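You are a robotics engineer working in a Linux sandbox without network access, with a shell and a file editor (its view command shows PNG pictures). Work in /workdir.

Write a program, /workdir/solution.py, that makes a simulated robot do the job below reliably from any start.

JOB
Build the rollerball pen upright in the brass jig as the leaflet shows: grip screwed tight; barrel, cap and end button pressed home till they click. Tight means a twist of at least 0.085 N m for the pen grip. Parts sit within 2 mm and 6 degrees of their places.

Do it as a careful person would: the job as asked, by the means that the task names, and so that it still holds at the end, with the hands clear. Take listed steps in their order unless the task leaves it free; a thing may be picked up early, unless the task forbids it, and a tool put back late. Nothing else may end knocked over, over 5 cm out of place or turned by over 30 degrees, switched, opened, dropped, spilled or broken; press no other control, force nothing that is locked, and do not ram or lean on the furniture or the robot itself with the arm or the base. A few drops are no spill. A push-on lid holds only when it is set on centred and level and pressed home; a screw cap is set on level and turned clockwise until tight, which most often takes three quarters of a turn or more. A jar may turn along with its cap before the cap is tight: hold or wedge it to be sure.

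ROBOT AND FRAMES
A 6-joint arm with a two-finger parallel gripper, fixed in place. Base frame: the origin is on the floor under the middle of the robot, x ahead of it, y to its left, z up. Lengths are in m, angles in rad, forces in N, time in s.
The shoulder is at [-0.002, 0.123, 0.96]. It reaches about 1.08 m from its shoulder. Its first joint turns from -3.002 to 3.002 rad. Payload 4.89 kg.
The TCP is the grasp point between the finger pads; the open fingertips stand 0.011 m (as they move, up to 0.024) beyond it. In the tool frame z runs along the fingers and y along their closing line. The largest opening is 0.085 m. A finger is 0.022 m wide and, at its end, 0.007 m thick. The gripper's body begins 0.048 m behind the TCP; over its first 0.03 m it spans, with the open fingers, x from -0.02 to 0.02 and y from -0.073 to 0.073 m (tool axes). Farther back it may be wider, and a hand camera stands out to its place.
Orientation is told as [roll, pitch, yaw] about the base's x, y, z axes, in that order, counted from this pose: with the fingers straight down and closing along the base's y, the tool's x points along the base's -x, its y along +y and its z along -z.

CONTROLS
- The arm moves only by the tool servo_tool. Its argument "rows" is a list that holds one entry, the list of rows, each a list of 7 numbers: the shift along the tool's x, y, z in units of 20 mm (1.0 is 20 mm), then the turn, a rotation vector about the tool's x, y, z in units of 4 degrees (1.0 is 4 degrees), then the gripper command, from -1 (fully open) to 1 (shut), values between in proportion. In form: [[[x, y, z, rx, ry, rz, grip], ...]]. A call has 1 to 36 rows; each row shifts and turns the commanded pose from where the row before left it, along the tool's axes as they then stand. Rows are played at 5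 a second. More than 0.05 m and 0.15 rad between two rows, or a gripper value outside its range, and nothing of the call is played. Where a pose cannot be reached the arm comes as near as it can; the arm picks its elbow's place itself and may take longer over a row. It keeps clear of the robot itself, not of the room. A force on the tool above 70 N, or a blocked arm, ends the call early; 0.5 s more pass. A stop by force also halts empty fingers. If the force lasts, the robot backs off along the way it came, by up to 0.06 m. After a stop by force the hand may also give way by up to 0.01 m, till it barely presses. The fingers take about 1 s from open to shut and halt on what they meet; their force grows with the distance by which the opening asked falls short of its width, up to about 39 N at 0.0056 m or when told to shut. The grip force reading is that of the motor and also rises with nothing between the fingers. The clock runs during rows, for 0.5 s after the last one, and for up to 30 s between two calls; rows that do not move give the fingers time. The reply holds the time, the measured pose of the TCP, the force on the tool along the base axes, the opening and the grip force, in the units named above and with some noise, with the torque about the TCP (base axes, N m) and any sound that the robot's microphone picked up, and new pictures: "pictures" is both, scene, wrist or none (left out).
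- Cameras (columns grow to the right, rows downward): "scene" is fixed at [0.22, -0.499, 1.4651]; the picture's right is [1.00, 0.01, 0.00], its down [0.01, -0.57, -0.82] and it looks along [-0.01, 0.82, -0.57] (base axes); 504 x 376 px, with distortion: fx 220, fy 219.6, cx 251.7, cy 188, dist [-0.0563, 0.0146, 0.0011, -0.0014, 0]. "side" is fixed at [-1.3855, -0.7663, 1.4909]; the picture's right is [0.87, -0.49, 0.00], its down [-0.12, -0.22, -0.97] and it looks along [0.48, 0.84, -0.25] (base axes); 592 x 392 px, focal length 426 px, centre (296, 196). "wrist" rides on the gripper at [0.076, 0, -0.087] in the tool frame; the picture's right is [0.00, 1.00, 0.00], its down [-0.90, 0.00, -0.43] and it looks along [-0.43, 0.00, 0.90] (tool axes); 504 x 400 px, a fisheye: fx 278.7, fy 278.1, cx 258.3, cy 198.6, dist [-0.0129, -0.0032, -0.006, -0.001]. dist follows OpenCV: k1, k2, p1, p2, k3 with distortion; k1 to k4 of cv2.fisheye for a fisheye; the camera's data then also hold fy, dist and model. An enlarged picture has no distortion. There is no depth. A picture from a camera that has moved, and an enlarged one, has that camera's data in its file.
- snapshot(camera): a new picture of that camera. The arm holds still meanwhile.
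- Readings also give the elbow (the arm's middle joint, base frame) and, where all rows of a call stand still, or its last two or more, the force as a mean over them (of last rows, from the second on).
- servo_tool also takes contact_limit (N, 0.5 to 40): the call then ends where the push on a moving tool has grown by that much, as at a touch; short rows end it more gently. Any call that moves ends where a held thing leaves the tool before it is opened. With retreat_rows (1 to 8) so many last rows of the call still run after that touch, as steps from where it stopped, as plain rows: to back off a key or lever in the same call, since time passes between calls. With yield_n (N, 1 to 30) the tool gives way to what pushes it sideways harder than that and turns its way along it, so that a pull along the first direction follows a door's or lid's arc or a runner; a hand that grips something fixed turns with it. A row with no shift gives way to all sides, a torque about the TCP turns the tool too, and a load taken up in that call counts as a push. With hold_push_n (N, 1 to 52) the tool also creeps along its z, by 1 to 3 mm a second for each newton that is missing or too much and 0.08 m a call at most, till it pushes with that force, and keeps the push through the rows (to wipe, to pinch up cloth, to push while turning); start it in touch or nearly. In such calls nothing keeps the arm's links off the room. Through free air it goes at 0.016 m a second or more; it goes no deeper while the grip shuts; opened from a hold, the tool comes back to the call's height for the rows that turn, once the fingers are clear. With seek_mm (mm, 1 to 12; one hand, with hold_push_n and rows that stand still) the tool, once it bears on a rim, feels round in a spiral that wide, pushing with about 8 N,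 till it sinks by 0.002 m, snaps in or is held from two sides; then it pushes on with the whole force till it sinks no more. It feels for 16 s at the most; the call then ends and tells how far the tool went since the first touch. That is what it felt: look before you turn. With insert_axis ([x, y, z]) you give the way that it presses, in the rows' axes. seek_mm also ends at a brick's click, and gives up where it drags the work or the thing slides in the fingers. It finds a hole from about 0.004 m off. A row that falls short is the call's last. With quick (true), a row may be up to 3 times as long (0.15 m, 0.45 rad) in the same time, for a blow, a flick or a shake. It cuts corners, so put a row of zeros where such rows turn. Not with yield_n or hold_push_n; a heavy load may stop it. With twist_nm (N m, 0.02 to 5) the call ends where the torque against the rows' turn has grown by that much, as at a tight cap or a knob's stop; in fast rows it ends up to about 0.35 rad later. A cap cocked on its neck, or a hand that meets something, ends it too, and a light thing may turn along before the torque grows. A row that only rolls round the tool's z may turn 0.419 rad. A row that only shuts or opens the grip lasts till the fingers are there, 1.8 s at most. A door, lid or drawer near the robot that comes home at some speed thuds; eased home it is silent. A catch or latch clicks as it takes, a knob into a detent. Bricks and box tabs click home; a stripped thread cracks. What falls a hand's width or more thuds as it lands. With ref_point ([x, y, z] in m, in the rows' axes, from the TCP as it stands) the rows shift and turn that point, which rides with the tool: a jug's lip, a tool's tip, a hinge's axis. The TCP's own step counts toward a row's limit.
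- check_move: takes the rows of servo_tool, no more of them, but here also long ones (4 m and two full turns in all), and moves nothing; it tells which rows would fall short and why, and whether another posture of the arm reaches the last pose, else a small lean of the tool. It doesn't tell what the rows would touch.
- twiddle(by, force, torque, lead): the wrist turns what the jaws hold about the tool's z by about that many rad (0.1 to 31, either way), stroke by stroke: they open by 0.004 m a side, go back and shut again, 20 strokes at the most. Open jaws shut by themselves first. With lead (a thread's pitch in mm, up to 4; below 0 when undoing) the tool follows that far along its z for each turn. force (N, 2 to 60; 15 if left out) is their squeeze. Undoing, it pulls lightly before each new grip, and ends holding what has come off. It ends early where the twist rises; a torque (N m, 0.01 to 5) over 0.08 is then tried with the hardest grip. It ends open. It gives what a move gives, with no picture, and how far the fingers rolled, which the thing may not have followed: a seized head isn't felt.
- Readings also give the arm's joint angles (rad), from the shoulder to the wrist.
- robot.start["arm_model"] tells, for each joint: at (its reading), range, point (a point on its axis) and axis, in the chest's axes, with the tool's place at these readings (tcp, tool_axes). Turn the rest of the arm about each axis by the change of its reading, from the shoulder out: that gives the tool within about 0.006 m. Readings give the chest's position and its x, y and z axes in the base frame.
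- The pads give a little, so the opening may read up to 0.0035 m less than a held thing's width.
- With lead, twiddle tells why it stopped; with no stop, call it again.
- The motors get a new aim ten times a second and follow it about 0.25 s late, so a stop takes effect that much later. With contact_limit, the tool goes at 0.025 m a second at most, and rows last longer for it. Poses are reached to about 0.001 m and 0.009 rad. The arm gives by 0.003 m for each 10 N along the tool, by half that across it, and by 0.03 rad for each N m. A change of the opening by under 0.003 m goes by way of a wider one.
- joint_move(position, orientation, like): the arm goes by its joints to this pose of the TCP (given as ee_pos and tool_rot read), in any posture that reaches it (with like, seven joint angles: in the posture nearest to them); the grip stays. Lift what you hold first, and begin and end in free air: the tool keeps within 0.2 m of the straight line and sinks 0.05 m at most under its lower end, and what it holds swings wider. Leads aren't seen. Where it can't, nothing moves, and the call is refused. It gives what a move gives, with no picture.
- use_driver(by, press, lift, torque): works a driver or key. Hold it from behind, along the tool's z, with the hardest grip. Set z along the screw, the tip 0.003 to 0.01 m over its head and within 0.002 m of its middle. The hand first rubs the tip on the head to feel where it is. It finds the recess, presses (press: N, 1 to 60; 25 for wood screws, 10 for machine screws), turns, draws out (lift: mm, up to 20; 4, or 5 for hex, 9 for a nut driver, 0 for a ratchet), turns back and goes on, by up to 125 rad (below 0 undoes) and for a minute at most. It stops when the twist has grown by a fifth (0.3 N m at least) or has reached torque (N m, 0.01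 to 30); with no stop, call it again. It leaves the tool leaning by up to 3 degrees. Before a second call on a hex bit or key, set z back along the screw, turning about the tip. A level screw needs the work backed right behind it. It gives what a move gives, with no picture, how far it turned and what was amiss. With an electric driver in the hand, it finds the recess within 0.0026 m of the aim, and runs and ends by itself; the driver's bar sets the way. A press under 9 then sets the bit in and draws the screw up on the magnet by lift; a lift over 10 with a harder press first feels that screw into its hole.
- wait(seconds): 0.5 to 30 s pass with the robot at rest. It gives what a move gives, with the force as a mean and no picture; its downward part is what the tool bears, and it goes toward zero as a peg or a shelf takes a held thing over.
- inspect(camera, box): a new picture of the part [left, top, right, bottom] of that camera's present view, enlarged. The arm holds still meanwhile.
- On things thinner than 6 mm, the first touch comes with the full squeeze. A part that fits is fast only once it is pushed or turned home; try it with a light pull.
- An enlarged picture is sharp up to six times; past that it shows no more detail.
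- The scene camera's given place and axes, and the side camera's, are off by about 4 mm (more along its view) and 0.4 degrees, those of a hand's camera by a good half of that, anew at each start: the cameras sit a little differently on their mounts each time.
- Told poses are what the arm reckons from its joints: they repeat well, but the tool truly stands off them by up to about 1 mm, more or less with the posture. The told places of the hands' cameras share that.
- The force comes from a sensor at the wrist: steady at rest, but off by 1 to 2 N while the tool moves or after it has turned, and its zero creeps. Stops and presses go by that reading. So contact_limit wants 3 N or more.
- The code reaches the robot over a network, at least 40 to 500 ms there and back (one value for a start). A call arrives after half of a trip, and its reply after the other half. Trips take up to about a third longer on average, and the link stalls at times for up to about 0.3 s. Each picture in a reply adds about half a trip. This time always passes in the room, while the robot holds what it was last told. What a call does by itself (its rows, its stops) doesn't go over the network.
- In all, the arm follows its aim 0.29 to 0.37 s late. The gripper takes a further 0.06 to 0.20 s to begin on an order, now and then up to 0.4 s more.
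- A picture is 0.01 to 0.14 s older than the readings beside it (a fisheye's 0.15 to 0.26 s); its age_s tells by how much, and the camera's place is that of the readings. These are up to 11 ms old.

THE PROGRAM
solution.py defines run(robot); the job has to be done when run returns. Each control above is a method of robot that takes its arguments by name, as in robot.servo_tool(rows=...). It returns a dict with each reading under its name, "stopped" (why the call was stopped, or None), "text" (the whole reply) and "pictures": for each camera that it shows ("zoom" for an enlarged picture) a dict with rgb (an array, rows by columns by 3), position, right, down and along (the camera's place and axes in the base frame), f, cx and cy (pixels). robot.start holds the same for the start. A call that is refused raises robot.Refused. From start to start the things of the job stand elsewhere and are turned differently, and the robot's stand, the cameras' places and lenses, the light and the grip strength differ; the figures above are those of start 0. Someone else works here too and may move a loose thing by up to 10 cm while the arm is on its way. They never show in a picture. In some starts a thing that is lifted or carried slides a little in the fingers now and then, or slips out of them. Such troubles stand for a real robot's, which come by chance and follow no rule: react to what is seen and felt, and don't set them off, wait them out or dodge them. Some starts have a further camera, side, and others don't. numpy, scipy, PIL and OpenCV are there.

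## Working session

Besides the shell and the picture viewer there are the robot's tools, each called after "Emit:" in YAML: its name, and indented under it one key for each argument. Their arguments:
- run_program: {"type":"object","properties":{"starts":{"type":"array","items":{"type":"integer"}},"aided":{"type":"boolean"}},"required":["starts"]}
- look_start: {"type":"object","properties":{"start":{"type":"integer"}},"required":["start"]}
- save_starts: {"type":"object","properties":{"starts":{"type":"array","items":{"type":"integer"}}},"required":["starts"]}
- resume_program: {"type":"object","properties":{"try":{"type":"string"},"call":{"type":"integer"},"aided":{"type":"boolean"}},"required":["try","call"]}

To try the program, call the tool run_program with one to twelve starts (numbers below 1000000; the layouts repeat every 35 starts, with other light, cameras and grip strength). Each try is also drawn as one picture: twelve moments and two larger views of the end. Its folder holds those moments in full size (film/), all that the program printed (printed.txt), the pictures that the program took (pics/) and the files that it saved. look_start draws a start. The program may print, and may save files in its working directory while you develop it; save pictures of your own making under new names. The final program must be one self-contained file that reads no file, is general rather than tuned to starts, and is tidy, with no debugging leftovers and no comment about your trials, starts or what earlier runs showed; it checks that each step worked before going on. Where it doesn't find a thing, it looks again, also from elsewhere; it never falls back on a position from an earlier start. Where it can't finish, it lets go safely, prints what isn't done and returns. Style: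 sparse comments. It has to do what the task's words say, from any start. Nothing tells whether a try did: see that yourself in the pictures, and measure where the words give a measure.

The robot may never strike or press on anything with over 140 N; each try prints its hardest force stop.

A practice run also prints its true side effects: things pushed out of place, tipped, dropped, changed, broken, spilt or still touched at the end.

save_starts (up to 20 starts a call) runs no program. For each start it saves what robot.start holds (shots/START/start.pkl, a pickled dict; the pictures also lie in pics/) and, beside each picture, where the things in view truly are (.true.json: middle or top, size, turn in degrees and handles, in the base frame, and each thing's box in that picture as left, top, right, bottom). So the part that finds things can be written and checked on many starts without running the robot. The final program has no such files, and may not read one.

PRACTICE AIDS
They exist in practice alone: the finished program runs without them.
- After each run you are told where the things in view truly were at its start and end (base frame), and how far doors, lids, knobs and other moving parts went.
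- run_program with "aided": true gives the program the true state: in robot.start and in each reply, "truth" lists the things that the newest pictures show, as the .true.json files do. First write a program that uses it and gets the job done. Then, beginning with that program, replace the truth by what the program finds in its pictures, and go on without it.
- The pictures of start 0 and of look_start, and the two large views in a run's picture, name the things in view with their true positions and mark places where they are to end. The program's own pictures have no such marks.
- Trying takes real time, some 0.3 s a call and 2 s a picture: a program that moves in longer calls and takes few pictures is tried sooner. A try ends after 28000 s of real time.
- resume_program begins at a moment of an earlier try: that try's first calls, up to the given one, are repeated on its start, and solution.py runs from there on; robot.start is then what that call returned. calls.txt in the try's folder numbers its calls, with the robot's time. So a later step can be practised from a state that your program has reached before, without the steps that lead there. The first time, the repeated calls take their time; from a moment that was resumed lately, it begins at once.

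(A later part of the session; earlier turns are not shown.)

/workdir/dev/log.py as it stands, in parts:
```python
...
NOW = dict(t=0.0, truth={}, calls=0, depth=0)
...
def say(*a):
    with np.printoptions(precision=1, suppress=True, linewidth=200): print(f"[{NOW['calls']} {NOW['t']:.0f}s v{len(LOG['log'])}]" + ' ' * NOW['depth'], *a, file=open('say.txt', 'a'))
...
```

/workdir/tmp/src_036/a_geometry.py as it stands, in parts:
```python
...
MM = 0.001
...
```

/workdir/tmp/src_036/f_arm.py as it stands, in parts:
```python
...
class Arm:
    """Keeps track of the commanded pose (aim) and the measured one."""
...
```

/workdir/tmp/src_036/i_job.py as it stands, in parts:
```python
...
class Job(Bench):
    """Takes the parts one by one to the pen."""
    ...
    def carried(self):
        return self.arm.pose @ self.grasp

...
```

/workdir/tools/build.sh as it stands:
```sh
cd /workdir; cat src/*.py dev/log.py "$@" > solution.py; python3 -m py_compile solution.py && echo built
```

```bash
cd /workdir; grep -h -H "MOVED" runs/0[23]*/say.txt | sed 's/runs.//; s/.say.txt//' | cut -c1-170 | awk '{k=$1 $6 $7; if (c[substr($1,1,12) $6 $7]++<1) print}'; grep -H "fit approach q 0.0" runs/03*/say.txt | cut -c1-150
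```

```text
027_start30:[273 710s v72]  !! MOVED end button [0.586, 0.164, 0.925] [0.562, 0.146, 0.925] 0 0 last seen 272
030_start144:[278 650s v91]   !! MOVED ink refill [0.64, 0.287, 0.973] [0.65, 0.298, 0.926] 11 80 last seen 277
030_start164:[252 646s v70]   !! MOVED end button [0.579, 0.279, 0.925] [0.575, 0.29, 0.908] 0 90 last seen 251
035_start153:[70 166s v35]   !! MOVED end button [0.675, 0.082, 0.907] [0.704, 0.071, 0.907] 0 0 last seen 69
035_start155:[1301 2130s v98]  !! MOVED trim ring [0.663, 0.322, 1.013] [0.658, 0.321, 1.013] 1 2 last seen 1300
035_start155:[1399 2259s v100]    !! MOVED ink refill [0.658, 0.321, 0.991] [0.658, 0.321, 0.995] 3 4 last seen 1398
runs/030_start144/say.txt:[230 545s v78]   fit approach q 0.04 moved [-0.2  0.4  0. ] turn [-0.  -0.  -0.2] err [-2.5 -3.3  0.1] tilt 91/90
runs/030_start144/say.txt:[430 1060s v119]   fit approach q 0.03 moved [-0.1  0.3 -0. ] turn [ 0.  -0.   1.4] err [  2.1   4.4 -11. ] tilt 55/90
runs/030_start164/say.txt:[419 959s v90]   fit approach q 0.0 moved [ 0.5 -2.6 -0. ] turn [-0. -0.  0.] err [  3.6 -13.6  16.5] tilt 0/90
runs/035_start153/say.txt:[325 766s v84]   fit approach q 0.0 moved [-0.6  0.1 -0. ] turn [-0. -0.  0.] err [-30.5   9.3  -0.9] tilt 1/0
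runs/037_start194/say.txt:[252 618s v72]   fit approach q 0.0 moved [ 0.  -0.1  0. ] turn [-0.  0.  0.] 
```

```bash
cd /workdir; sed -n '/== clip/,/== end/p' runs/037_start194/say.txt | grep -v fit_grasp | cut -c1-150 | head -30; sed -n '/== clip/,/== end/p' runs/037_start206/say.txt | grep -v fit_grasp | cut -c1-150 | head -24
```

```text
[230 570s v68] == clip
[230 570s v68]  plan DETOUR 0.1 lean 18 -> -49 open 12.8
[233 579s v69]   fit approach q 0.73 moved [-0.4  0.4 -0. ] turn [ 0.3 -0.2  0.6] 
[236 585s v69]  picked w 4.0 miss [-0.1 -0.  -0.4]
[239 594s v69]     descend 12.5 3.5 met foot [-141.4 -117.6   31.5] F [0.6, -0.5, -0.2]
[242 598s v69]  put_down
[244 601s v69]  empty_hand
[249 613s v71]   examine clip [589.4  62.6 930.6] -> ['clip']
[249 613s v71]   search_everywhere
[249 613s v71]  find_again clip 
[249 613s v71]  plan direct 0.31 lean 45 -> -45 open 25.4
[252 618s v72]   fit approach q 0.0 moved [ 0.  -0.1  0. ] turn [-0.  0.  0.] 
[257 629s v74]   examine clip [588.   62.7 928.2] -> []
[265 646s v78]   examine clip [573.5  19.7 925.8] -> ['clip']
[265 646s v78]   search_everywhere
[265 646s v78]  find_again clip 
[265 646s v78]  plan direct 0.12 lean 27 -> -61 open 24.4
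[268 656s v79]   fit approach q 0.78 moved [-0.7 -0.4 -0. ] turn [ 0.3 -0.4 -0.2] 
[273 665s v79]  picked w 17.5 miss [-0.4 -0.4 -0.6]
[278 674s v81]   pen off [ 0.6 -0.9]
[283 685s v81]    descend 37.3 3.5 free foot [  1.1  -3.6 165.2] F [0.2, -0.6, -0.2]
[287 691s v81]     descend 9.7 3.5 met foot [  0.4  -1.7 163.7] F [0.2, -0.6, 0.7]
[292 700s v81]     descend 9.9 3.5 free foot [  0.4  -0.2 155.9] F [-0.3, -0.1, -0.2]
[292 700s v81]  feel_in True
[293 702s v81]     descend 8.7 4.5 met foot [  0.3  -0.4 153.6] F [0.6, 0.8, 1.1]
[300 715s v83]    fit see_on_pen q 0.78 moved [ 0.1 -0.5  0.2] turn [-0.1  0.2  1.3] 
[300 715s v83]  on pen 0.2 yaw 46.5
[303 725s v84]    pen off [0.3 0. ]
[312 741s v84]  turn_clip
[316 747s v86]    fit see_on_pen q 0.75 moved [-0.5 -0.5  0.3] turn [-0.1 -0.  -2.9] 
[238 598s v68] == clip
[238 598s v68]  plan DETOUR -0.68 lean 0 -> 0 open 12.3
[241 608s v69]   fit approach q 0.81 moved [0.3 0.  0. ] turn [-0.5 -0.2 -0.7] 
[246 618s v69]  picked w 4.0 miss [-0.4  0.3 -0.1]
[249 628s v69]     descend 13.1 3.5 met foot [-158.3   14.    26.8] F [-0.5, -0.6, 0.4]
[252 632s v69]  put_down
[254 635s v69]  empty_hand
[258 642s v71]   examine clip [539.3 231.8 926.5] -> ['clip']
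[258 642s v71]   search_everywhere
[258 642s v71]  find_again clip 
[258 642s v71]  plan DETOUR 0.1 lean 18 -> -48 open 12.3
[261 651s v72]   fit approach q 0.72 moved [-0.3  0.5 -0. ] turn [-0.  -0.3  0.9] 
[265 659s v72]  picked w 4.0 miss [ 0.4 -0.6  0.5]
[268 668s v72]     descend 14.2 3.5 met foot [-157.7   12.2   31.4] F [-0.4, 0.1, 0.6]
[271 672s v72]  put_down
[273 675s v72]  empty_hand
[278 687s v74]   examine clip [539.9 230.  931.1] -> ['clip']
[278 687s v74]   search_everywhere
[278 687s v74]  find_again clip 
[278 687s v74]  plan direct 0.31 lean 45 -> -45 open 25.4
[281 693s v75]   fit approach q 0.72 moved [ 1.6 -0.6  0. ] turn [-0.4  0.   0.2] 
[284 699s v75]  picked w 17.5 miss [-0.6  0.1  0.5]
[289 707s v77]   pen off [ 0.2 -0.1]
[294 718s v77]    descend 37.0 3.5 free foot [ -0.9   2.2 165.6] F [0.6, 0.5, -0.1]
```

```bash
cd /workdir; cat > dev/inject.py <<'EOF'

# ---- development: drops held parts at random moments
INJ = dict(rng=None, left=None, count=collections.Counter())
_pick = Job.pick
def pick(self, part, plan):
    if INJ['rng'] is None: INJ['rng'] = np.random.default_rng(int(abs(self.jig.p.sum()) * 1e7) % 100003)
    INJ['left'] = None
    _pick(self, part, plan)
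    if INJ['count'][part] < 1 and INJ['rng'].random() < globals().get('CHANCE', 0.45): INJ['left'] = int(INJ['rng'].integers(4, 45))
Job.pick = pick
_play = Arm.play
def play(self, poses, **options):
    job = NOW['job']
    if INJ['left'] is None or not job.held or options or self.asked: return _play(self, poses, **options)
    if INJ['left'] >= len(poses):
        INJ['left'] -= len(poses); return _play(self, poses)
    k, INJ['left'] = max(1, INJ['left']), None; INJ['count'][job.held] += 1
    _play(self, poses[:k]); say('!! INJECTED drop of', job.held.name, 'foot', (job.carried().p - job.jig.p) * 1e3)
    self.asked = self.opening + 12 * MM; _play(self, [self.aim] * 5); self.asked = 0.0; _play(self, [self.aim] * 2); self.aim = self.pose
    return 'stopped in row 1: the held thing left the tool'
Arm.play = play
EOF
sed -i 's/> 1400/> 1500/' dev/log.py; bash tools/build.sh dev/inject.py
```

```text
built
```

Emit:
run_program:
  starts: [208,209,190,192,211,213,214,217]
  aided: true

```text
start 208: the program ran to its end; ended at 2609 s after 1178 calls; force stops 0; side effects: none; picture: runs/038_start208/film.png
truly, at the start (base frame, m): ink refill middle [0.843, 0.339, 0.967], turned -99.0 degrees; pocket clip middle [0.504, 0.108, 0.926], turned -144.0 degrees; pen barrel middle [0.863, 0.457, 0.955], turned -99.0 degrees; pen grip middle [0.639, 0.064, 0.915], turned 104.0 degrees; pen cap middle [0.635, 0.362, 0.928], turned -54.0 degrees; end button middle [0.72, 0.098, 0.907], turned -26.0 degrees; peg board middle [0.536, 0.174, 0.934], turned -131.0 degrees
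truly, at the end (base frame, m): ink refill middle [0.843, 0.339, 0.967], turned -99.0 degrees; trim ring middle [0.853, 0.398, 0.94], turned -99.0 degrees; pocket clip middle [0.504, 0.108, 0.926], turned -144.0 degrees; pen barrel middle [0.717, 0.244, 0.985], turned 106.0 degrees; pen grip middle [0.639, 0.064, 0.915], turned 104.0 degrees; pen cap middle [0.635, 0.362, 0.928], turned -54.0 degrees; end button middle [0.72, 0.098, 0.907], turned -26.0 degrees; pen parts block middle [0.853, 0.398, 0.922], turned -99.0 degrees; leaflet middle [0.888, 0.076, 1.033], turned -133.0 degrees; top drawer middle [0.725, 0.265, 0.779], slid to 0.0 (shut 0.0, open 0.475); peg board middle [0.536, 0.174, 0.934], turned -131.0 degrees; stamp case lid middle [1.018, 0.672, 0.922], turned -45.0 degrees
truly, parts that move: top drawer slides from 0 (shut) to 475 (open) mm: 0 at the start, 0 to 0 on the way, 0 at the end; second drawer slides from 0 (shut) to 475 (open) mm: 0 at the start, 0 to 0 on the way, 0 at the end
barrel: a move ended early (stopped in row 1: the held thing left the tool)
barrel: the barrel is neither on the pen nor anywhere else
barrel: not found: barrel
barrel: not found: barrel
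barrel: not found: barrel
barrel: not found: barrel
barrel: not found: barrel
barrel: not found: barrel
Stopped: the barrel could not be mounted. Not done: barrel, refill, trim ring, grip, cap, clip, end button

start 209: the program ran to its end; ended at 839 s after 370 calls; force stops 0; side effects: none; picture: runs/038_start209/film.png
truly, at the start (base frame, m): ink refill middle [0.694, 0.292, 0.967], turned -115.0 degrees; trim ring middle [0.719, 0.347, 0.94], turned -115.0 degrees; pocket clip middle [0.482, 0.002, 0.925], turned 41.0 degrees; pen barrel middle [0.744, 0.401, 0.955], turned -115.0 degrees; pen grip middle [0.611, 0.173, 0.915], turned -19.0 degrees; pen cap middle [0.795, 0.191, 0.928], turned 7.0 degrees; end button middle [0.757, 0.127, 0.907], turned -124.0 degrees; peg board middle [0.557, 0.028, 0.934], turned -130.0 degrees; leaflet middle [0.808, -0.046, 1.033], turned -127.0 degrees
truly, at the end (base frame, m): ink refill middle [0.696, 0.145, 0.977], turned -141.0 degrees; pocket clip middle [0.695, 0.145, 1.035], turned -133.0 degrees; pen barrel middle [0.696, 0.145, 0.961], turned -139.0 degrees; pen grip middle [0.696, 0.145, 1.019], turned -66.0 degrees; pen cap middle [0.696, 0.145, 1.033], turned 19.0 degrees; end button middle [0.696, 0.145, 1.061], turned -66.0 degrees; leaflet middle [0.808, -0.046, 1.033], turned -127.0 degrees; peg board middle [0.557, 0.028, 0.934], turned -130.0 degrees; pen parts block middle [0.719, 0.347, 0.922], turned -115.0 degrees; top drawer middle [0.69, 0.159, 0.779], slid to 0.0 (shut 0.0, open 0.475)
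truly, parts that move: top drawer slides from 0 (shut) to 475 (open) mm: 0 at the start, 0 to 0 on the way, 0 at the end; second drawer slides from 0 (shut) to 475 (open) mm: 0 at the start, 0 to 0 on the way, 0 at the end; third drawer slides from 0 (shut) to 475 (open) mm: 0 at the start, 0 to 0 on the way, 0 at the end
grip: a move ended early (stopped in row 1: the held thing left the tool)
cap: a move ended early (stopped in row 1: the held thing left the tool)

start 190: the program ran to its end; ended at 1049 s after 465 calls; force stops 0; side effects: none; picture: runs/038_start190/film.png
truly, at the start (base frame, m): ink refill middle [0.784, 0.418, 0.967], turned -152.0 degrees; trim ring middle [0.837, 0.446, 0.94], turned -152.0 degrees; pocket clip middle [0.543, 0.176, 0.925], turned 27.0 degrees; pen barrel middle [0.89, 0.474, 0.955], turned -152.0 degrees; pen grip middle [0.457, 0.315, 0.915], turned 180.0 degrees; pen cap middle [0.638, 0.335, 0.94], turned -56.0 degrees; end button middle [0.465, 0.275, 0.907], turned -27.0 degrees
truly, at the end (base frame, m): ink refill middle [0.661, 0.322, 0.977], turned -152.0 degrees; trim ring middle [0.661, 0.321, 1.002], turned -175.0 degrees; pocket clip middle [0.66, 0.321, 1.035], turned -134.0 degrees; pen barrel middle [0.661, 0.322, 0.961], turned -78.0 degrees; pen cap middle [0.661, 0.322, 1.033], turned -12.0 degrees; end button middle [0.662, 0.322, 1.061], turned -31.0 degrees; leaflet middle [0.789, 0.146, 1.033], turned -136.0 degrees; peg board middle [0.536, 0.206, 0.934], turned -137.0 degrees; pen parts block middle [0.837, 0.445, 0.922], turned -152.0 degrees; top drawer middle [0.654, 0.336, 0.779], slid to 0.0 (shut 0.0, open 0.475)
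truly, parts that move: top drawer slides from 0 (shut) to 475 (open) mm: 0 at the start, 0 to 0 on the way, 0 at the end; second drawer slides from 0 (shut) to 475 (open) mm: 0 at the start, 0 to 0 on the way, 0 at the end; third drawer slides from 0 (shut) to 475 (open) mm: 0 at the start, 0 to 0 on the way, 0 at the end
barrel: a move ended early (stopped in row 1: the held thing left the tool)
refill: a move ended early (stopped in row 1: the held thing left the tool)
clip: the clip does not go in

start 192: the program ran to its end; ended at 1083 s after 455 calls; force stops 0; side effects: none; picture: runs/038_start192/film.png
truly, at the start (base frame, m): ink refill middle [0.694, 0.429, 0.967], turned -134.0 degrees; pocket clip middle [0.423, 0.19, 0.925], turned 50.0 degrees; pen barrel middle [0.776, 0.516, 0.955], turned -134.0 degrees; pen grip middle [0.576, 0.412, 0.915], turned 137.0 degrees; pen cap middle [0.547, 0.353, 0.928], turned 121.0 degrees; end button middle [0.59, 0.457, 0.907], turned -77.0 degrees; peg board middle [0.439, 0.261, 0.934], turned -98.0 degrees
truly, at the end (base frame, m): ink refill middle [0.625, 0.286, 0.977], turned -154.0 degrees; pocket clip middle [0.624, 0.286, 1.035], turned -134.0 degrees; pen barrel middle [0.626, 0.286, 0.961], turned -137.0 degrees; pen cap middle [0.625, 0.287, 1.033], turned 102.0 degrees; end button middle [0.625, 0.287, 1.061], turned -87.0 degrees; leaflet middle [0.774, 0.231, 1.033], turned -134.0 degrees; peg board middle [0.439, 0.261, 0.934], turned -98.0 degrees; pen parts block middle [0.735, 0.472, 0.922], turned -134.0 degrees; top drawer middle [0.619, 0.3, 0.779], slid to 0.0 (shut 0.0, open 0.475)
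truly, parts that move: top drawer slides from 0 (shut) to 475 (open) mm: 0 at the start, 0 to 0 on the way, 0 at the end; second drawer slides from 0 (shut) to 475 (open) mm: 0 at the start, 0 to 0 on the way, 0 at the end; third drawer slides from 0 (shut) to 475 (open) mm: 0 at the start, 0 to 0 on the way, 0 at the end
barrel: a move ended early (stopped in row 1: the held thing left the tool)
refill: a move ended early (stopped in row 1: the held thing left the tool)
grip: a move ended early (stopped in row 1: the held thing left the tool)

start 211: the program ran to its end; ended at 1359 s after 560 calls; force stops 0; side effects: none; picture: runs/038_start211/film.png
truly, at the start (base frame, m): ink refill middle [0.748, 0.448, 0.967], turned -171.0 degrees; pocket clip middle [0.486, 0.101, 0.911], turned -133.0 degrees; pen barrel middle [0.867, 0.466, 0.955], turned -171.0 degrees; pen grip middle [0.7, 0.188, 0.915], turned 5.0 degrees; pen cap middle [0.454, 0.187, 0.928], turned 141.0 degrees
truly, at the end (base frame, m): pocket clip middle [0.73, 0.251, 1.035], turned -149.0 degrees; pen barrel middle [0.732, 0.251, 0.961], turned 161.0 degrees; pen cap middle [0.732, 0.251, 1.032], turned 132.0 degrees; end button middle [0.732, 0.251, 1.061], turned 13.0 degrees; leaflet middle [0.871, 0.074, 1.033], turned -129.0 degrees; pen parts block middle [0.808, 0.457, 0.922], turned -171.0 degrees; peg board middle [0.571, 0.142, 0.934], turned -132.0 degrees; top drawer middle [0.725, 0.265, 0.779], slid to 0.0 (shut 0.0, open 0.475)
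truly, parts that move: top drawer slides from 0 (shut) to 475 (open) mm: 0 at the start, 0 to 0 on the way, 0 at the end; second drawer slides from 0 (shut) to 475 (open) mm: 0 at the start, 0 to 0 on the way, 0 at the end; third drawer slides from 0 (shut) to 475 (open) mm: 0 at the start, 0 to 0 on the way, 0 at the end
refill: a move ended early (stopped in row 12: the held thing left the tool; the commanded pose is now the measured one)
refill: a move ended early (stopped in row 1: the held thing left the tool)
trim ring: a move ended early (stopped in row 1: the held thing left the tool)
grip: a move ended early (stopped in row 1: the held thing left the tool)
end button: the end button cannot be reached
end button: the end button cannot be reached
end button: the end button cannot be taken where it was seen
end button: a move ended early (stopped in row 1: the held thing left the tool)

start 213: the program ran to its end; ended at 1973 s after 773 calls; force stops 0; side effects: none; picture: runs/038_start213/film.png
truly, at the start (base frame, m): ink refill middle [0.671, 0.425, 0.967], turned -160.0 degrees; pocket clip middle [0.456, 0.271, 0.925], turned 64.0 degrees; pen barrel middle [0.784, 0.466, 0.955], turned -160.0 degrees; pen grip middle [0.38, 0.201, 0.933], turned 109.0 degrees; pen cap middle [0.618, 0.254, 0.94], turned -39.0 degrees; end button middle [0.486, 0.046, 0.907], turned 137.0 degrees; peg board middle [0.425, 0.275, 0.934], turned -138.0 degrees
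truly, at the end (base frame, m): ink refill middle [0.658, 0.213, 0.908], turned 132.0 degrees; pocket clip middle [0.456, 0.271, 0.925], turned 64.0 degrees; pen barrel middle [0.626, 0.286, 0.961], turned 165.0 degrees; pen grip middle [0.38, 0.201, 0.933], turned 109.0 degrees; pen cap middle [0.636, 0.228, 0.914], turned 118.0 degrees; end button middle [0.486, 0.046, 0.907], turned 137.0 degrees; peg board middle [0.425, 0.275, 0.934], turned -138.0 degrees
truly, parts that move: top drawer slides from 0 (shut) to 475 (open) mm: 0 at the start, 0 to 0 on the way, 0 at the end; second drawer slides from 0 (shut) to 475 (open) mm: 0 at the start, 0 to 0 on the way, 0 at the end
refill: a move ended early (stopped in row 1: the held thing left the tool)
refill: the refill is neither on the pen nor anywhere else
refill: not found: refill
refill: not found: refill
refill: not found: refill
oat32(image), (0, 0), sigma)
           ~~~~~~~~~~~~~~~~^^^^^^^^^^^^^^^^^^^^^^^^^^^^^^^^^^
cv2.error: OpenCV(4.12.0) :-1: error: (-5:Bad argument) in function 'GaussianBlur'
> Overload resolution failed:
>  - src is not a numpy array, neither a scalar
>  - Expected Ptr<cv::UMat> for argument 'src'

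start 214: the program ran to its end; ended at 3461 s after 1368 calls; force stops 0; side effects: none; picture: runs/038_start214/film.png
truly, at the start (base frame, m): ink refill middle [0.745, 0.382, 0.967], turned -130.0 degrees; trim ring middle [0.784, 0.427, 0.94], turned -130.0 degrees; pocket clip middle [0.573, 0.173, 0.926], turned -151.0 degrees; pen barrel middle [0.823, 0.473, 0.955], turned -130.0 degrees; pen grip middle [0.549, 0.318, 0.915], turned -12.0 degrees; pen cap middle [0.693, 0.253, 0.928], turned 41.0 degrees; end button middle [0.566, 0.364, 0.907], turned 169.0 degrees; leaflet middle [0.776, 0.116, 1.033], turned -136.0 degrees; peg board middle [0.492, 0.153, 0.934], turned -138.0 degrees
truly, at the end (base frame, m): ink refill middle [0.627, 0.287, 0.977], turned 0.0 degrees; pocket clip middle [0.573, 0.173, 0.926], turned -151.0 degrees; pen barrel middle [0.626, 0.287, 0.961], turned -135.0 degrees; pen grip middle [0.549, 0.318, 0.915], turned -12.0 degrees; pen cap middle [0.693, 0.253, 0.928], turned 41.0 degrees; end button middle [0.566, 0.364, 0.907], turned 169.0 degrees; stamp case lid middle [0.912, 0.707, 0.922], turned -45.0 degrees; pen parts block middle [0.784, 0.427, 0.922], turned -130.0 degrees; star stamp middle [1.075, 0.729, 0.913], turned -135.0 degrees; house stamp middle [0.954, 0.849, 0.913], turned -139.0 degrees
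truly, parts that move: top drawer slides from 0 (shut) to 475 (open) mm: 0 at the start, 0 to 0 on the way, 0 at the end; second drawer slides from 0 (shut) to 475 (open) mm: 0 at the start, 0 to 0 on the way, 0 at the end; third drawer slides from 0 (shut) to 475 (open) mm: 0 at the start, 0 to 0 on the way, 0 at the end
refill: a move ended early (stopped in row 1: the held thing left the tool)
refill: a move ended early (stopped in row 1: the held thing left the tool; the commanded pose is now the measured one)
trim ring: a move ended early (stopped in row 1: the held thing left the tool)
trim ring: not found: trim ring
trim ring: not found: trim ring
trim ring: not found: trim ring
trim ring: not found: trim ring
trim ring: not found: trim ring
trim ring: not found: trim ring
trim ring: not found: trim ring
Stopped: the trim ring could not be mounted. Not done: trim ring, grip, cap, clip, end button

start 217: the program ran to its end; ended at 930 s after 390 calls; force stops 0; side effects: none; picture: runs/038_start217/film.png
truly, at the start (base frame, m): ink refill middle [0.586, -0.048, 0.967], turned -113.0 degrees; trim ring middle [0.61, 0.008, 0.94], turned -113.0 degrees; pocket clip middle [0.643, -0.379, 0.925], turned 24.0 degrees; pen barrel middle [0.633, 0.063, 0.955], turned -113.0 degrees; pen grip middle [0.822, -0.072, 0.915], turned -13.0 degrees; pen cap middle [0.638, -0.179, 0.928], turned -56.0 degrees; end button middle [0.711, -0.144, 0.919], turned -155.0 degrees; pen parts block middle [0.61, 0.008, 0.922], turned -113.0 degrees; stamp case lid middle [0.645, 0.345, 0.922], turned 0.0 degrees
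truly, at the end (base frame, m): pocket clip middle [0.74, -0.156, 1.035], turned -91.0 degrees; pen barrel middle [0.74, -0.155, 0.961], turned -95.0 degrees; pen cap middle [0.74, -0.155, 1.033], turned -53.0 degrees; end button middle [0.74, -0.155, 1.061], turned 176.0 degrees; peg board middle [0.69, -0.334, 0.934], turned -88.0 degrees; leaflet middle [0.952, -0.1, 1.033], turned -91.0 degrees; pen parts block middle [0.61, 0.008, 0.922], turned -113.0 degrees; top drawer middle [0.725, -0.15, 0.779], slid to 0.0 (shut 0.0, open 0.475)
truly, parts that move: top drawer slides from 0 (shut) to 475 (open) mm: 0 at the start, 0 to 0 on the way, 0 at the end; second drawer slides from 0 (shut) to 475 (open) mm: 0 at the start, 0 to 0 on the way, 0 at the end; third drawer slides from 0 (shut) to 475 (open) mm: 0 at the start, 0 to 0 on the way, 0 at the end
trim ring: a move ended early (stopped in row 1: the held thing left the tool)
```

```bash
cd /workdir
sed -n '/== barrel/,$p' runs/038_start208/say.txt | cut -c1-160 | head -24; echo; sed -n '/== refill/,$p' runs/038_start213/say.txt | grep -v fit_grasp| cut -c1-160 | head -24; tail -22 runs/038_start213/say.txt | cut -c1-160; echo;  sed -n '/== trim/,$p' runs/038_start214/say.txt | grep -v fit_grasp| cut -c1-160 | head -24
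```

```text
[83 182s v38] == barrel
[83 182s v38]  plan direct 0.86 lean 18 -> 18 open 22.2
[86 191s v39]   fit approach q 0.73 moved [ 0.4  0.3 -0. ] turn [-0.2  0.1 -0.1] err [ 0.8  0.3 -0.5] tilt 0/0
[91 200s v39]  picked w 14.0 miss [ 0.4  0.4 -0. ]
[95 205s v41]   fit fit_grasp q 0.67 moved [0.7 0.2 0.3] turn [ 0.7 -0.2 -0.1] err [ 2. -0.  0.] tilt 1/0
[95 205s v41]   fit fit_grasp q 0.67 moved [0.6 0.2 0.4] turn [ 0.7 -0.3 -0.1] err [ 1.9 -0.1  0.1] tilt 1/0
[95 205s v41]   fit fit_grasp q 0.67 moved [ 0.1  0.  -0.1] turn [-0.   0.1 -0.1] err [ 2.1 -0.   0. ] tilt 1/0
[96 205s v42]   pen off [-0.1 -0.1]
[100 214s v42]  !! INJECTED drop of barrel foot [ 0.9  1.2 55.9]
[102 217s v42]  MOVE RAISED a move ended early (stopped in row 1: the held thing left th goal [ 729.   250.  1050.5] lean 18 roll -6 easy True miss [0.3 1.8 1.5
[105 222s v42]  empty_hand
[109 228s v44]    fit see_on_pen q 0.0 moved [ 0.5 -0.3 -0.6] turn [-0.2  0.1  0.3] err [ 16.1   6.6 -25.1] tilt 0/22
[113 238s v46]    fit see_on_pen q 0.0 moved [-0.2 -0.3 -0.1] turn [-0.1  0.1 -0.2] err [ 15.4   6.7 -24.6] tilt 0/22
[113 238s v46]  on pen None yaw 120.1
[117 248s v48]   examine barrel [732.6 251.  899.5] -> []
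[125 267s v52]   examine barrel [843.9 338.7 905.5] -> []
[129 275s v54]   examine barrel [719.6 265.  918.5] -> []
[133 284s v56]   examine barrel [766.1 220.  906.5] -> []
[137 294s v58]   examine barrel [661.1 298.  906.5] -> []
[141 300s v60]   examine barrel [752.6 235.  918.5] -> []
[165 350s v72]    examine barrel [863.2 457.2 905.5] -> []
[169 358s v74]    examine barrel [843.9 338.7 905.5] -> []
[173 366s v76]    examine barrel [755.6 208.  906.5] -> []
[177 377s v78]    examine barrel [745.1 235.  918.5] -> []

[113 279s v44] == refill
[113 279s v44]  plan direct 0.97 lean 0 -> 0 open 14.3
[116 287s v45]   fit approach q 0.99 moved [-0.2  0.1 -0. ] turn [-0.1 -0.1  0. ] err [ 0.4 -0.9  0.6] tilt 0/0
[121 298s v45]  picked w 6.1 miss [-0.2 -0.4  0.8]
[126 303s v48]   pen off [-0.3  0.7]
[129 311s v48]  !! INJECTED drop of refill foot [ -0.3   0.1 120.2]
[130 313s v48]  !! MOVED pen cap [0.618, 0.254, 0.94] [0.636, 0.228, 0.914] 0 109 last seen 129
[131 315s v48]  MOVE RAISED a move ended early (stopped in row 1: the held thing left th goal [ 624.1  285.8 1139.2] lean 0 roll 4 easy True miss [ 0.3 -0.1 -0.
[134 321s v48]  empty_hand
[138 328s v50]    fit see_on_pen q 0.0 moved [-1.8 -0.4 -0.4] turn [-0.1 -0.1 -0. ] err [-34.   72.5  69.2] tilt 0/96
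[143 343s v52]    fit see_on_pen q 0.0 moved [ 0.4  0.  -1.8] turn [ 0. -0.  0.] err [-31.9  72.9  67.8] tilt 0/96
[143 343s v52]  on pen None yaw 120.0
[147 352s v54]   examine refill [625.8 285.9 900.1] -> []
[155 371s v58]   examine refill [672.2 424.1 906.1] -> []
[159 382s v60]   examine refill [609.8 176.9 903.1] -> []
[183 444s v72]    examine refill [672.2 424.1 906.1] -> []
[187 452s v74]    examine refill [784.8 465.5 906.1] -> []
[191 463s v76]    examine refill [615.8 181.4 903.1] -> []
[215 525s v88]    examine refill [672.2 424.1 906.1] -> []
[219 533s v90]    examine refill [784.8 465.5 906.1] -> []
[220 540s v90]     MOVE RAISED a move ended early (out of reach) goal [  65.2  279.7 1126.9] lean -32 roll -37 easy True miss [199.1  38.5   0.9] 24 q [ 49.2 -1
[221 541s v90]     MOVE RAISED a move ended early (out of reach) goal [  98.9  293.8 1126.9] lean -32 roll -30 easy True miss [161.5  24.1   1. ] 19 q [ 49.7 -1
[224 546s v91]     MOVE RAISED a move ended early (out of reach) goal [ 275.7  159.6 1126.9] lean -32 roll 4 easy True miss [-102.9  100.8   -0.1] 66 q [ 46.9 -
[225 548s v91]     MOVE RAISED a move ended early (out of reach) goal [ -11.5  244.7 1103.6] lean 43 roll 142 easy True miss [184.3  15.8  23.2] 112 q [ 47.  -1
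    ~~~~~~~~~~~~~~~~~^^^^^^^^^^^^^^^^^^^^^^^^^^^^^^^^^^^^^^^^^^^^^^
  File "solution.py", line 1247, in follow_hints
    for strength, spot, slotted in self.hints(part, views, maps, middle, half)
                                   ~~~~~~~~~~^^^^^^^^^^^^^^^^^^^^^^^^^^^^^^^^^
  File "solution.py", line 1210, in hints
    for strength, spot in part_hints(part, views, maps, grid, ground)]
                          ~~~~~~~~~~^^^^^^^^^^^^^^^^^^^^^^^^^^^^^^^^^
  File "solution.py", line 803, in part_hints
    hint = spots_in(colour_map(views, maps, part.colours, points), max(part.girth, 10 * MM) / 4 / grid.cell)
  File "solution.py", line 678, in spots_in
    return blur(image, sigma) - blur(image, 4 * sigma)
           ~~~~^^^^^^^^^^^^^^
  File "solution.py", line 397, in blur
    return cv2.GaussianBlur(np.float32(image), (0, 0), sigma)
           ~~~~~~~~~~~~~~~~^^^^^^^^^^^^^^^^^^^^^^^^^^^^^^^^^^
cv2.error: OpenCV(4.12.0) :-1: error: (-5:Bad argument) in function 'GaussianBlur'
> Overload resolution failed:
>  - src is not a numpy array, neither a scalar
>  - Expected Ptr<cv::UMat> for argument 'src'


[773 1973s v318] end cpu 110

[219 548s v65] == trim ring
[219 548s v65]  plan direct 0.68 lean 0 -> 1 open 24.4
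[222 555s v66]   fit approach q 0.84 moved [0.1 0.6 0. ] turn [ 0.1 -0.2  0. ] err [ 1.1  0.7 -0.6] tilt 1/0
[227 566s v66]  picked w 17.1 miss [-0.3  0.4  0.1]
[229 570s v66]  !! INJECTED drop of trim ring foot [ 50.   23.6 136. ]
[230 573s v66]     * servo_tool heard: thud None [-0.3, 0.9, 0.0]
[231 575s v66]  MOVE RAISED a move ended early (stopped in row 1: the held thing left th goal [ 661.6  293.8 1071.6] lean 0 roll 2 easy True miss [ 14.9  16.1 -
[233 578s v66]  empty_hand
[238 591s v68]   examine trim ring [676.7 309.9 899.2] -> []
[246 612s v72]   examine trim ring [785.2 426.5 937.2] -> []
[250 621s v74]   examine trim ring [716.2 337.4 901.2] -> []
[254 631s v76]   examine trim ring [819.7 467.9 927.2] -> []
[258 639s v78]   examine trim ring [746.2 379.4 927.2] -> []
[282 705s v90]    examine trim ring [785.2 426.5 937.2] -> []
[287 716s v92]    examine trim ring [723.2 336.1 901.2] -> []
[291 726s v94]    examine trim ring [942.2 672.1 901.2] -> []
[295 734s v96]    examine trim ring [963.2 696.1 901.2] -> []
[299 741s v98]    examine trim ring [889.7 771.1 901.2] -> []
[323 809s v110]    examine trim ring [785.2 426.5 937.2] -> []
[327 821s v112]    examine trim ring [438.2 535.6 901.2] -> []
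[331 832s v114]    examine trim ring [892.7 754.6 901.2] -> []
[335 839s v116]    examine trim ring [958.7 717.1 901.2] -> []
[339 845s v118]    examine trim ring [996.2 723.1 901.2] -> []
[383 958s v140]    examine trim ring [785.2 426.5 937.2] -> []
```

```bash
cd /workdir; sed -n '/== clip/,$p' runs/038_start211/say.txt | grep -v "fit_grasp\|search_every" | cut -c1-150 | head -80; cat tmp/w1.py
```

```text
[356 883s v99] == clip
[356 883s v99]  plan direct 0.68 lean -27 -> 9 open 25.4
[359 890s v100]   fit approach q 0.82 moved [-0.2 -0.2 -0. ] turn [-0.2 -0.2 -0.7] err [ 0.2 -0.5 -0. ] tilt 36/36
[364 899s v100]  picked w 15.9 miss [-0.6  0.2 -0.8]
[371 912s v103]   pen off [-0.4 -0.1]
[376 924s v103]    descend 36.9 3.5 free foot [ -2.4  -2.3 164.5] F [0.1, -0.1, 0.4]
[379 930s v103]     descend 9.0 3.5 free foot [  0.1  -0.4 156.3] F [0.1, -0.2, 0.3]
[379 930s v103]  feel_in True
[380 934s v103]     descend 9.2 4.5 met foot [  0.2  -0.8 151.6] F [-0.2, 0.2, 0.7]
[387 945s v105]    fit see_on_pen q 0.53 moved [-0.5 -0.2  0.7] turn [ 0.  -0.   0.4] err [-0.4 -0.3  0.4] tilt 0/0
[387 945s v105]  on pen 0.7 yaw 0.3
[387 945s v105] == end button
[387 945s v105]  plan direct 0.11 lean 0 -> 1 open 20.4
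[391 955s v106]   fit approach q 0.3 moved [-1.   1.1 -0. ] turn [ 67.9 166.4   1.1] err [-1.3  0.3 -0.2] tilt 180/0
[391 955s v106]  plan NONE RAISED
[396 966s v108]   examine end button [740.7 202.3 913.7] -> ['end button']
[396 966s v108]  find_again end button err [ 0.2 -0.3 -0.7] tilt 1/0
[396 966s v108]  plan direct 0.1 lean 0 -> 1 open 20.5
[399 974s v109]   fit approach q 0.26 moved [-1.5  0.7 -0. ] turn [ 34.1 176.6   1.8] err [-1.3  0.4 -0.2] tilt 179/0
[399 974s v109]  plan NONE RAISED
[401 978s v109]  empty_hand
[406 990s v111]   examine end button [740.6 202.4 913.8] -> ['end button']
[406 990s v111]  find_again end button err [-0.4 -0.5  0. ] tilt 1/0
[406 990s v111]  plan direct 0.1 lean 0 -> 1 open 20.4
[409 1000s v112]   fit approach q 0.26 moved [-1.2  1.2 -0. ] turn [ -2.8 179.9   1.3] err [-1.7  0.7 -0.2] tilt 180/0
[409 1000s v112]  plan NONE RAISED
[414 1011s v114]   examine end button [740.4 202.7 913.7] -> ['end button']
[414 1011s v114]  find_again end button err [-0.4 -0.3 -0.1] tilt 1/0
[414 1011s v114]  plan direct -0.05 lean 0 -> -1 open 20.5
[417 1026s v115]   fit approach q 0.29 moved [-1.   0.5 -0. ] turn [ 20.8 178.7   1.3] err [-1.4  0.2 -0.2] tilt 179/0
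[417 1026s v115]  plan NONE RAISED
[419 1029s v115]  empty_hand
[424 1040s v117]   examine end button [740.5 202.1 913.8] -> ['end button']
[424 1040s v117]  find_again end button err [-0.2 -0.3 -0.4] tilt 0/0
[424 1040s v117]  plan direct -0.05 lean 0 -> 0 open 20.4
[427 1056s v118]   fit approach q 0.3 moved [-1.3  0.3  0. ] turn [ -1.8 179.8  -1.1] err [-1.5  0.  -0.3] tilt 180/0
[427 1056s v118]  plan NONE RAISED
[432 1066s v120]   examine end button [740.5 202.1 913.7] -> ['end button']
[432 1066s v120]  find_again end button err [-0.1 -0.6 -0.4] tilt 1/0
[432 1066s v120]  plan direct 0.1 lean 0 -> -1 open 20.6
[436 1077s v121]   fit approach q 0.26 moved [-1.2  0.8 -0. ] turn [ -1.3 180.    0.8] err [-1.3  0.2 -0.2] tilt 179/0
[436 1077s v121]  plan NONE RAISED
[441 1093s v121]      descend met 3.5 [0.3, 0.5, 0.3]
[441 1093s v121]   press_on 3.5 -0.7
[443 1097s v121]  drag
[448 1110s v123]   examine end button [740.6 202.2 913.7] -> ['end button']
[448 1110s v123]  find_again end button err [ 0.  -1.  -0.3] tilt 1/0
[448 1110s v123]  plan direct 0.39 lean 0 -> -1 open 23.0
[451 1118s v124]   fit approach q 0.34 moved [-1.3  0.8  0. ] turn [  0.9 179.9  -0.8] err [-1.3 -0.1 -0.2] tilt 179/0
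[451 1118s v124]  plan DETOUR -0.73 lean 18 -> -54 open 20.6
[454 1128s v125]   fit approach q 0.31 moved [ 1.5 -3.3 -0. ] turn [-0.   0.1 -0. ] err [ 0.2 -3.5 -0.3] tilt 179/0
[454 1128s v125]  plan DETOUR -0.66 lean 18 -> -54 open 20.5
[457 1132s v126]   fit approach q 0.31 moved [-0.2  2.5 -0. ] turn [  1.1 179.9  -1.4] err [ 0.1 -1.  -0.3] tilt 1/0
[459 1135s v126]  empty_hand
[464 1149s v128]   examine end button [744.2 194.9 899.7] -> ['end button']
[464 1149s v128]  find_again end button err [ 0.4 -1.  -0.7] tilt 1/0
[464 1149s v128]  plan direct 0.4 lean 0 -> 1 open 23.1
[467 1157s v129]   fit approach q 0.37 moved [-1.7  0.8 -0. ] turn [ 67.3 166.7   3.8] err [-1.3 -0.2 -0.1] tilt 179/0
[467 1157s v129]  plan DETOUR -0.7 lean 18 -> -54 open 20.6
[470 1166s v130]   fit approach q 0.31 moved [ 1.4 -3.2 -0. ] turn [-0.1  0.   0. ] err [ 0.2 -3.5 -0.3] tilt 179/0
[470 1166s v130]  plan DETOUR -0.69 lean 18 -> -54 open 20.5
[473 1170s v131]   fit approach q 0.32 moved [-0.1 -0.1 -0. ] turn [-0. -0.  0.] err [ 0.  -3.6 -0.3] tilt 179/0
[476 1177s v131]  picked w 15.9 miss [0.3 0.5 0.1]
[479 1184s v131]   !! INJECTED drop of end button foot [-163.9 -101.    48.3]
[481 1188s v131]   MOVE RAISED a move ended early (stopped in row 1: the held thing left th goal [567.9 158.3 954.7] lean -54 roll -55 easy True miss 
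[481 1188s v131]  put_down RAISED Trouble('a move ended early (stopped in row 1: the held thing left the tool)')
[483 1191s v131]  empty_hand
[488 1205s v133]   examine end button [566.8 149.8 899.7] -> []
[496 1223s v137]   examine end button [588.3 184.8 924.7] -> ['end button']
[496 1223s v137]  find_again end button err [ 0.  -0.  -0.8] tilt 89/90
[496 1223s v137]  plan DETOUR -0.24 lean 0 -> 0 open 22.9
[499 1232s v138]   fit approach q 0.23 moved [-0.3 -0.8 -0. ] turn [ 0.1 -0.1  0.9] err [-0.3 -0.8 -0.2] tilt 89/90
[502 1239s v138]  picked w 15.7 miss [0.  0.1 0.7]
[505 1247s v138]     descend 14.1 3.5 met foot [-156.6 -108.2   26.4] F [-0.3, 0.0, 1.1]
[508 1252s v138]  put_down
[510 1255s v138]  empty_hand
[515 1264s v140]   examine end button [575.3 142.5 926.1] -> ['end button']
[515 1264s v140]  find_again end button err [ 0.5  0.2 -0.8] tilt 91/90
[515 1264s v140]  plan direct -0.03 lean 45 -> -46 open 23.9
[518 1276s v141]   fit approach q 0.29 moved [-0.2 -1.  -0. ] turn [-0.  -0.3  0.4] err [ 0.4 -0.7 -0.3] tilt 91/90
import sys
exec(open('/workdir/dev/off.py').read()); exec(open('/workdir/dev/offv.py').read())
run=sys.argv[1]; idx=[int(a)-1 for a in sys.argv[2].split(',')]
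V,D=load(run,only=idx); ims=[]
for v in V:
    e=D['log'][v.index]; nxt=D['log'][min(v.index+1,len(D['log'])-1)]
    v.eye.error=e['error']
    im=overlay(v) if len(sys.argv)>3 else v.rgb.clip(0,255).astype(np.uint8).copy()
    cv2.putText(im,f"{v.index+1} {v.tag} {e['part']}",(4,16),cv2.FONT_HERSHEY_SIMPLEX,.55,(0,255,0),2); ims.append(im)
    print(v.index+1,v.tag,'roll',np.degrees(posture(v.hand.p,v.hand.R)[2]).round())
montage(ims,cols=min(4,len(ims)),size=378 if len(ims)>2 else 504)
```

```bash
cd /workdir; tail -32 runs/038_start211/say.txt | grep -v "search_every" | cut -c1-170; python3 tmp/w1.py 038_start211 106,107,108,125,126,131,142,146
```

```text
[496 1223s v137]  find_again end button err [ 0.  -0.  -0.8] tilt 89/90
[496 1223s v137]  plan DETOUR -0.24 lean 0 -> 0 open 22.9
[499 1232s v138]   fit approach q 0.23 moved [-0.3 -0.8 -0. ] turn [ 0.1 -0.1  0.9] err [-0.3 -0.8 -0.2] tilt 89/90
[502 1239s v138]  picked w 15.7 miss [0.  0.1 0.7]
[505 1247s v138]     descend 14.1 3.5 met foot [-156.6 -108.2   26.4] F [-0.3, 0.0, 1.1]
[508 1252s v138]  put_down
[510 1255s v138]  empty_hand
[515 1264s v140]   examine end button [575.3 142.5 926.1] -> ['end button']
[515 1264s v140]  find_again end button err [ 0.5  0.2 -0.8] tilt 91/90
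[515 1264s v140]  plan direct -0.03 lean 45 -> -46 open 23.9
[518 1276s v141]   fit approach q 0.29 moved [-0.2 -1.  -0. ] turn [-0.  -0.3  0.4] err [ 0.4 -0.7 -0.3] tilt 91/90
[523 1285s v141]  picked w 15.1 miss [ 0.6  0.3 -0.8]
[526 1292s v142]   fit fit_grasp q 0.39 moved [-0.6 -0.5 -0.1] turn [0.5 0.3 0. ] err [ 0.  -0.7 -0. ] tilt 1/1
[526 1292s v142]   fit fit_grasp q 0.48 moved [-0.5 -1.4  4. ] turn [6.9 4.4 0. ] err [ 0.1 -1.7  4. ] tilt 8/1
[526 1292s v142]   fit fit_grasp q 0.45 moved [ 0.5 -1.1  3.1] turn [1.1 0.6 0. ] err [ 0.6 -2.8  7.1] tilt 9/1
[527 1292s v143]   pen off [0.2 0. ]
[531 1300s v143]    descend 4.6 3.5 free foot [  0.1   0.4 165.5] F [0.2, 0.0, 0.0]
[534 1307s v143]     descend 9.2 4.8 met foot [ -0.1   0.1 158.5] F [-0.1, 0.3, 1.2]
[538 1314s v143]     descend 5.4 4.8 met foot [  0.4  -0.3 157.9] F [0.2, 0.4, 1.0]
[538 1314s v143]  feel_in True
[539 1317s v143]     descend 10.2 16 met foot [  0.2  -0.6 156.4] F [0.0, 0.1, 1.1]
[546 1330s v145]    fit see_on_pen q 0.51 moved [-0.  -0.3  1.9] turn [ 0.2  0.  -0. ] err [-0.2 -0.7 -0.4] tilt 0/0
[546 1330s v145]  on pen 1.9 yaw -0.0
[551 1345s v145]       * servo_tool heard: snap stopped in row 28:  [-0.1, 0.3, 2.3]
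[551 1345s v145]     descend met 35 [-0.1, 0.3, 2.3]
[551 1345s v145]  press_on 35 -2.1
[557 1354s v147]    fit see_on_pen q 0.47 moved [-0.1  0.1  0.5] turn [ 0.2  0.  -0. ] err [-0.2 -0.2  0.2] tilt 0/0
[557 1354s v147]  on pen 0.5 yaw -0.0
[559 1358s v147] empty_hand
[560 1359s v147] end cpu 109
106 approach roll 36.0
107 examine roll 7.0
108 examine roll -106.0
125 approach roll -92.0
126 approach roll -92.0
131 approach roll -92.0
142 measure_grasp roll 44.0
146 see_on_pen roll -6.0
```

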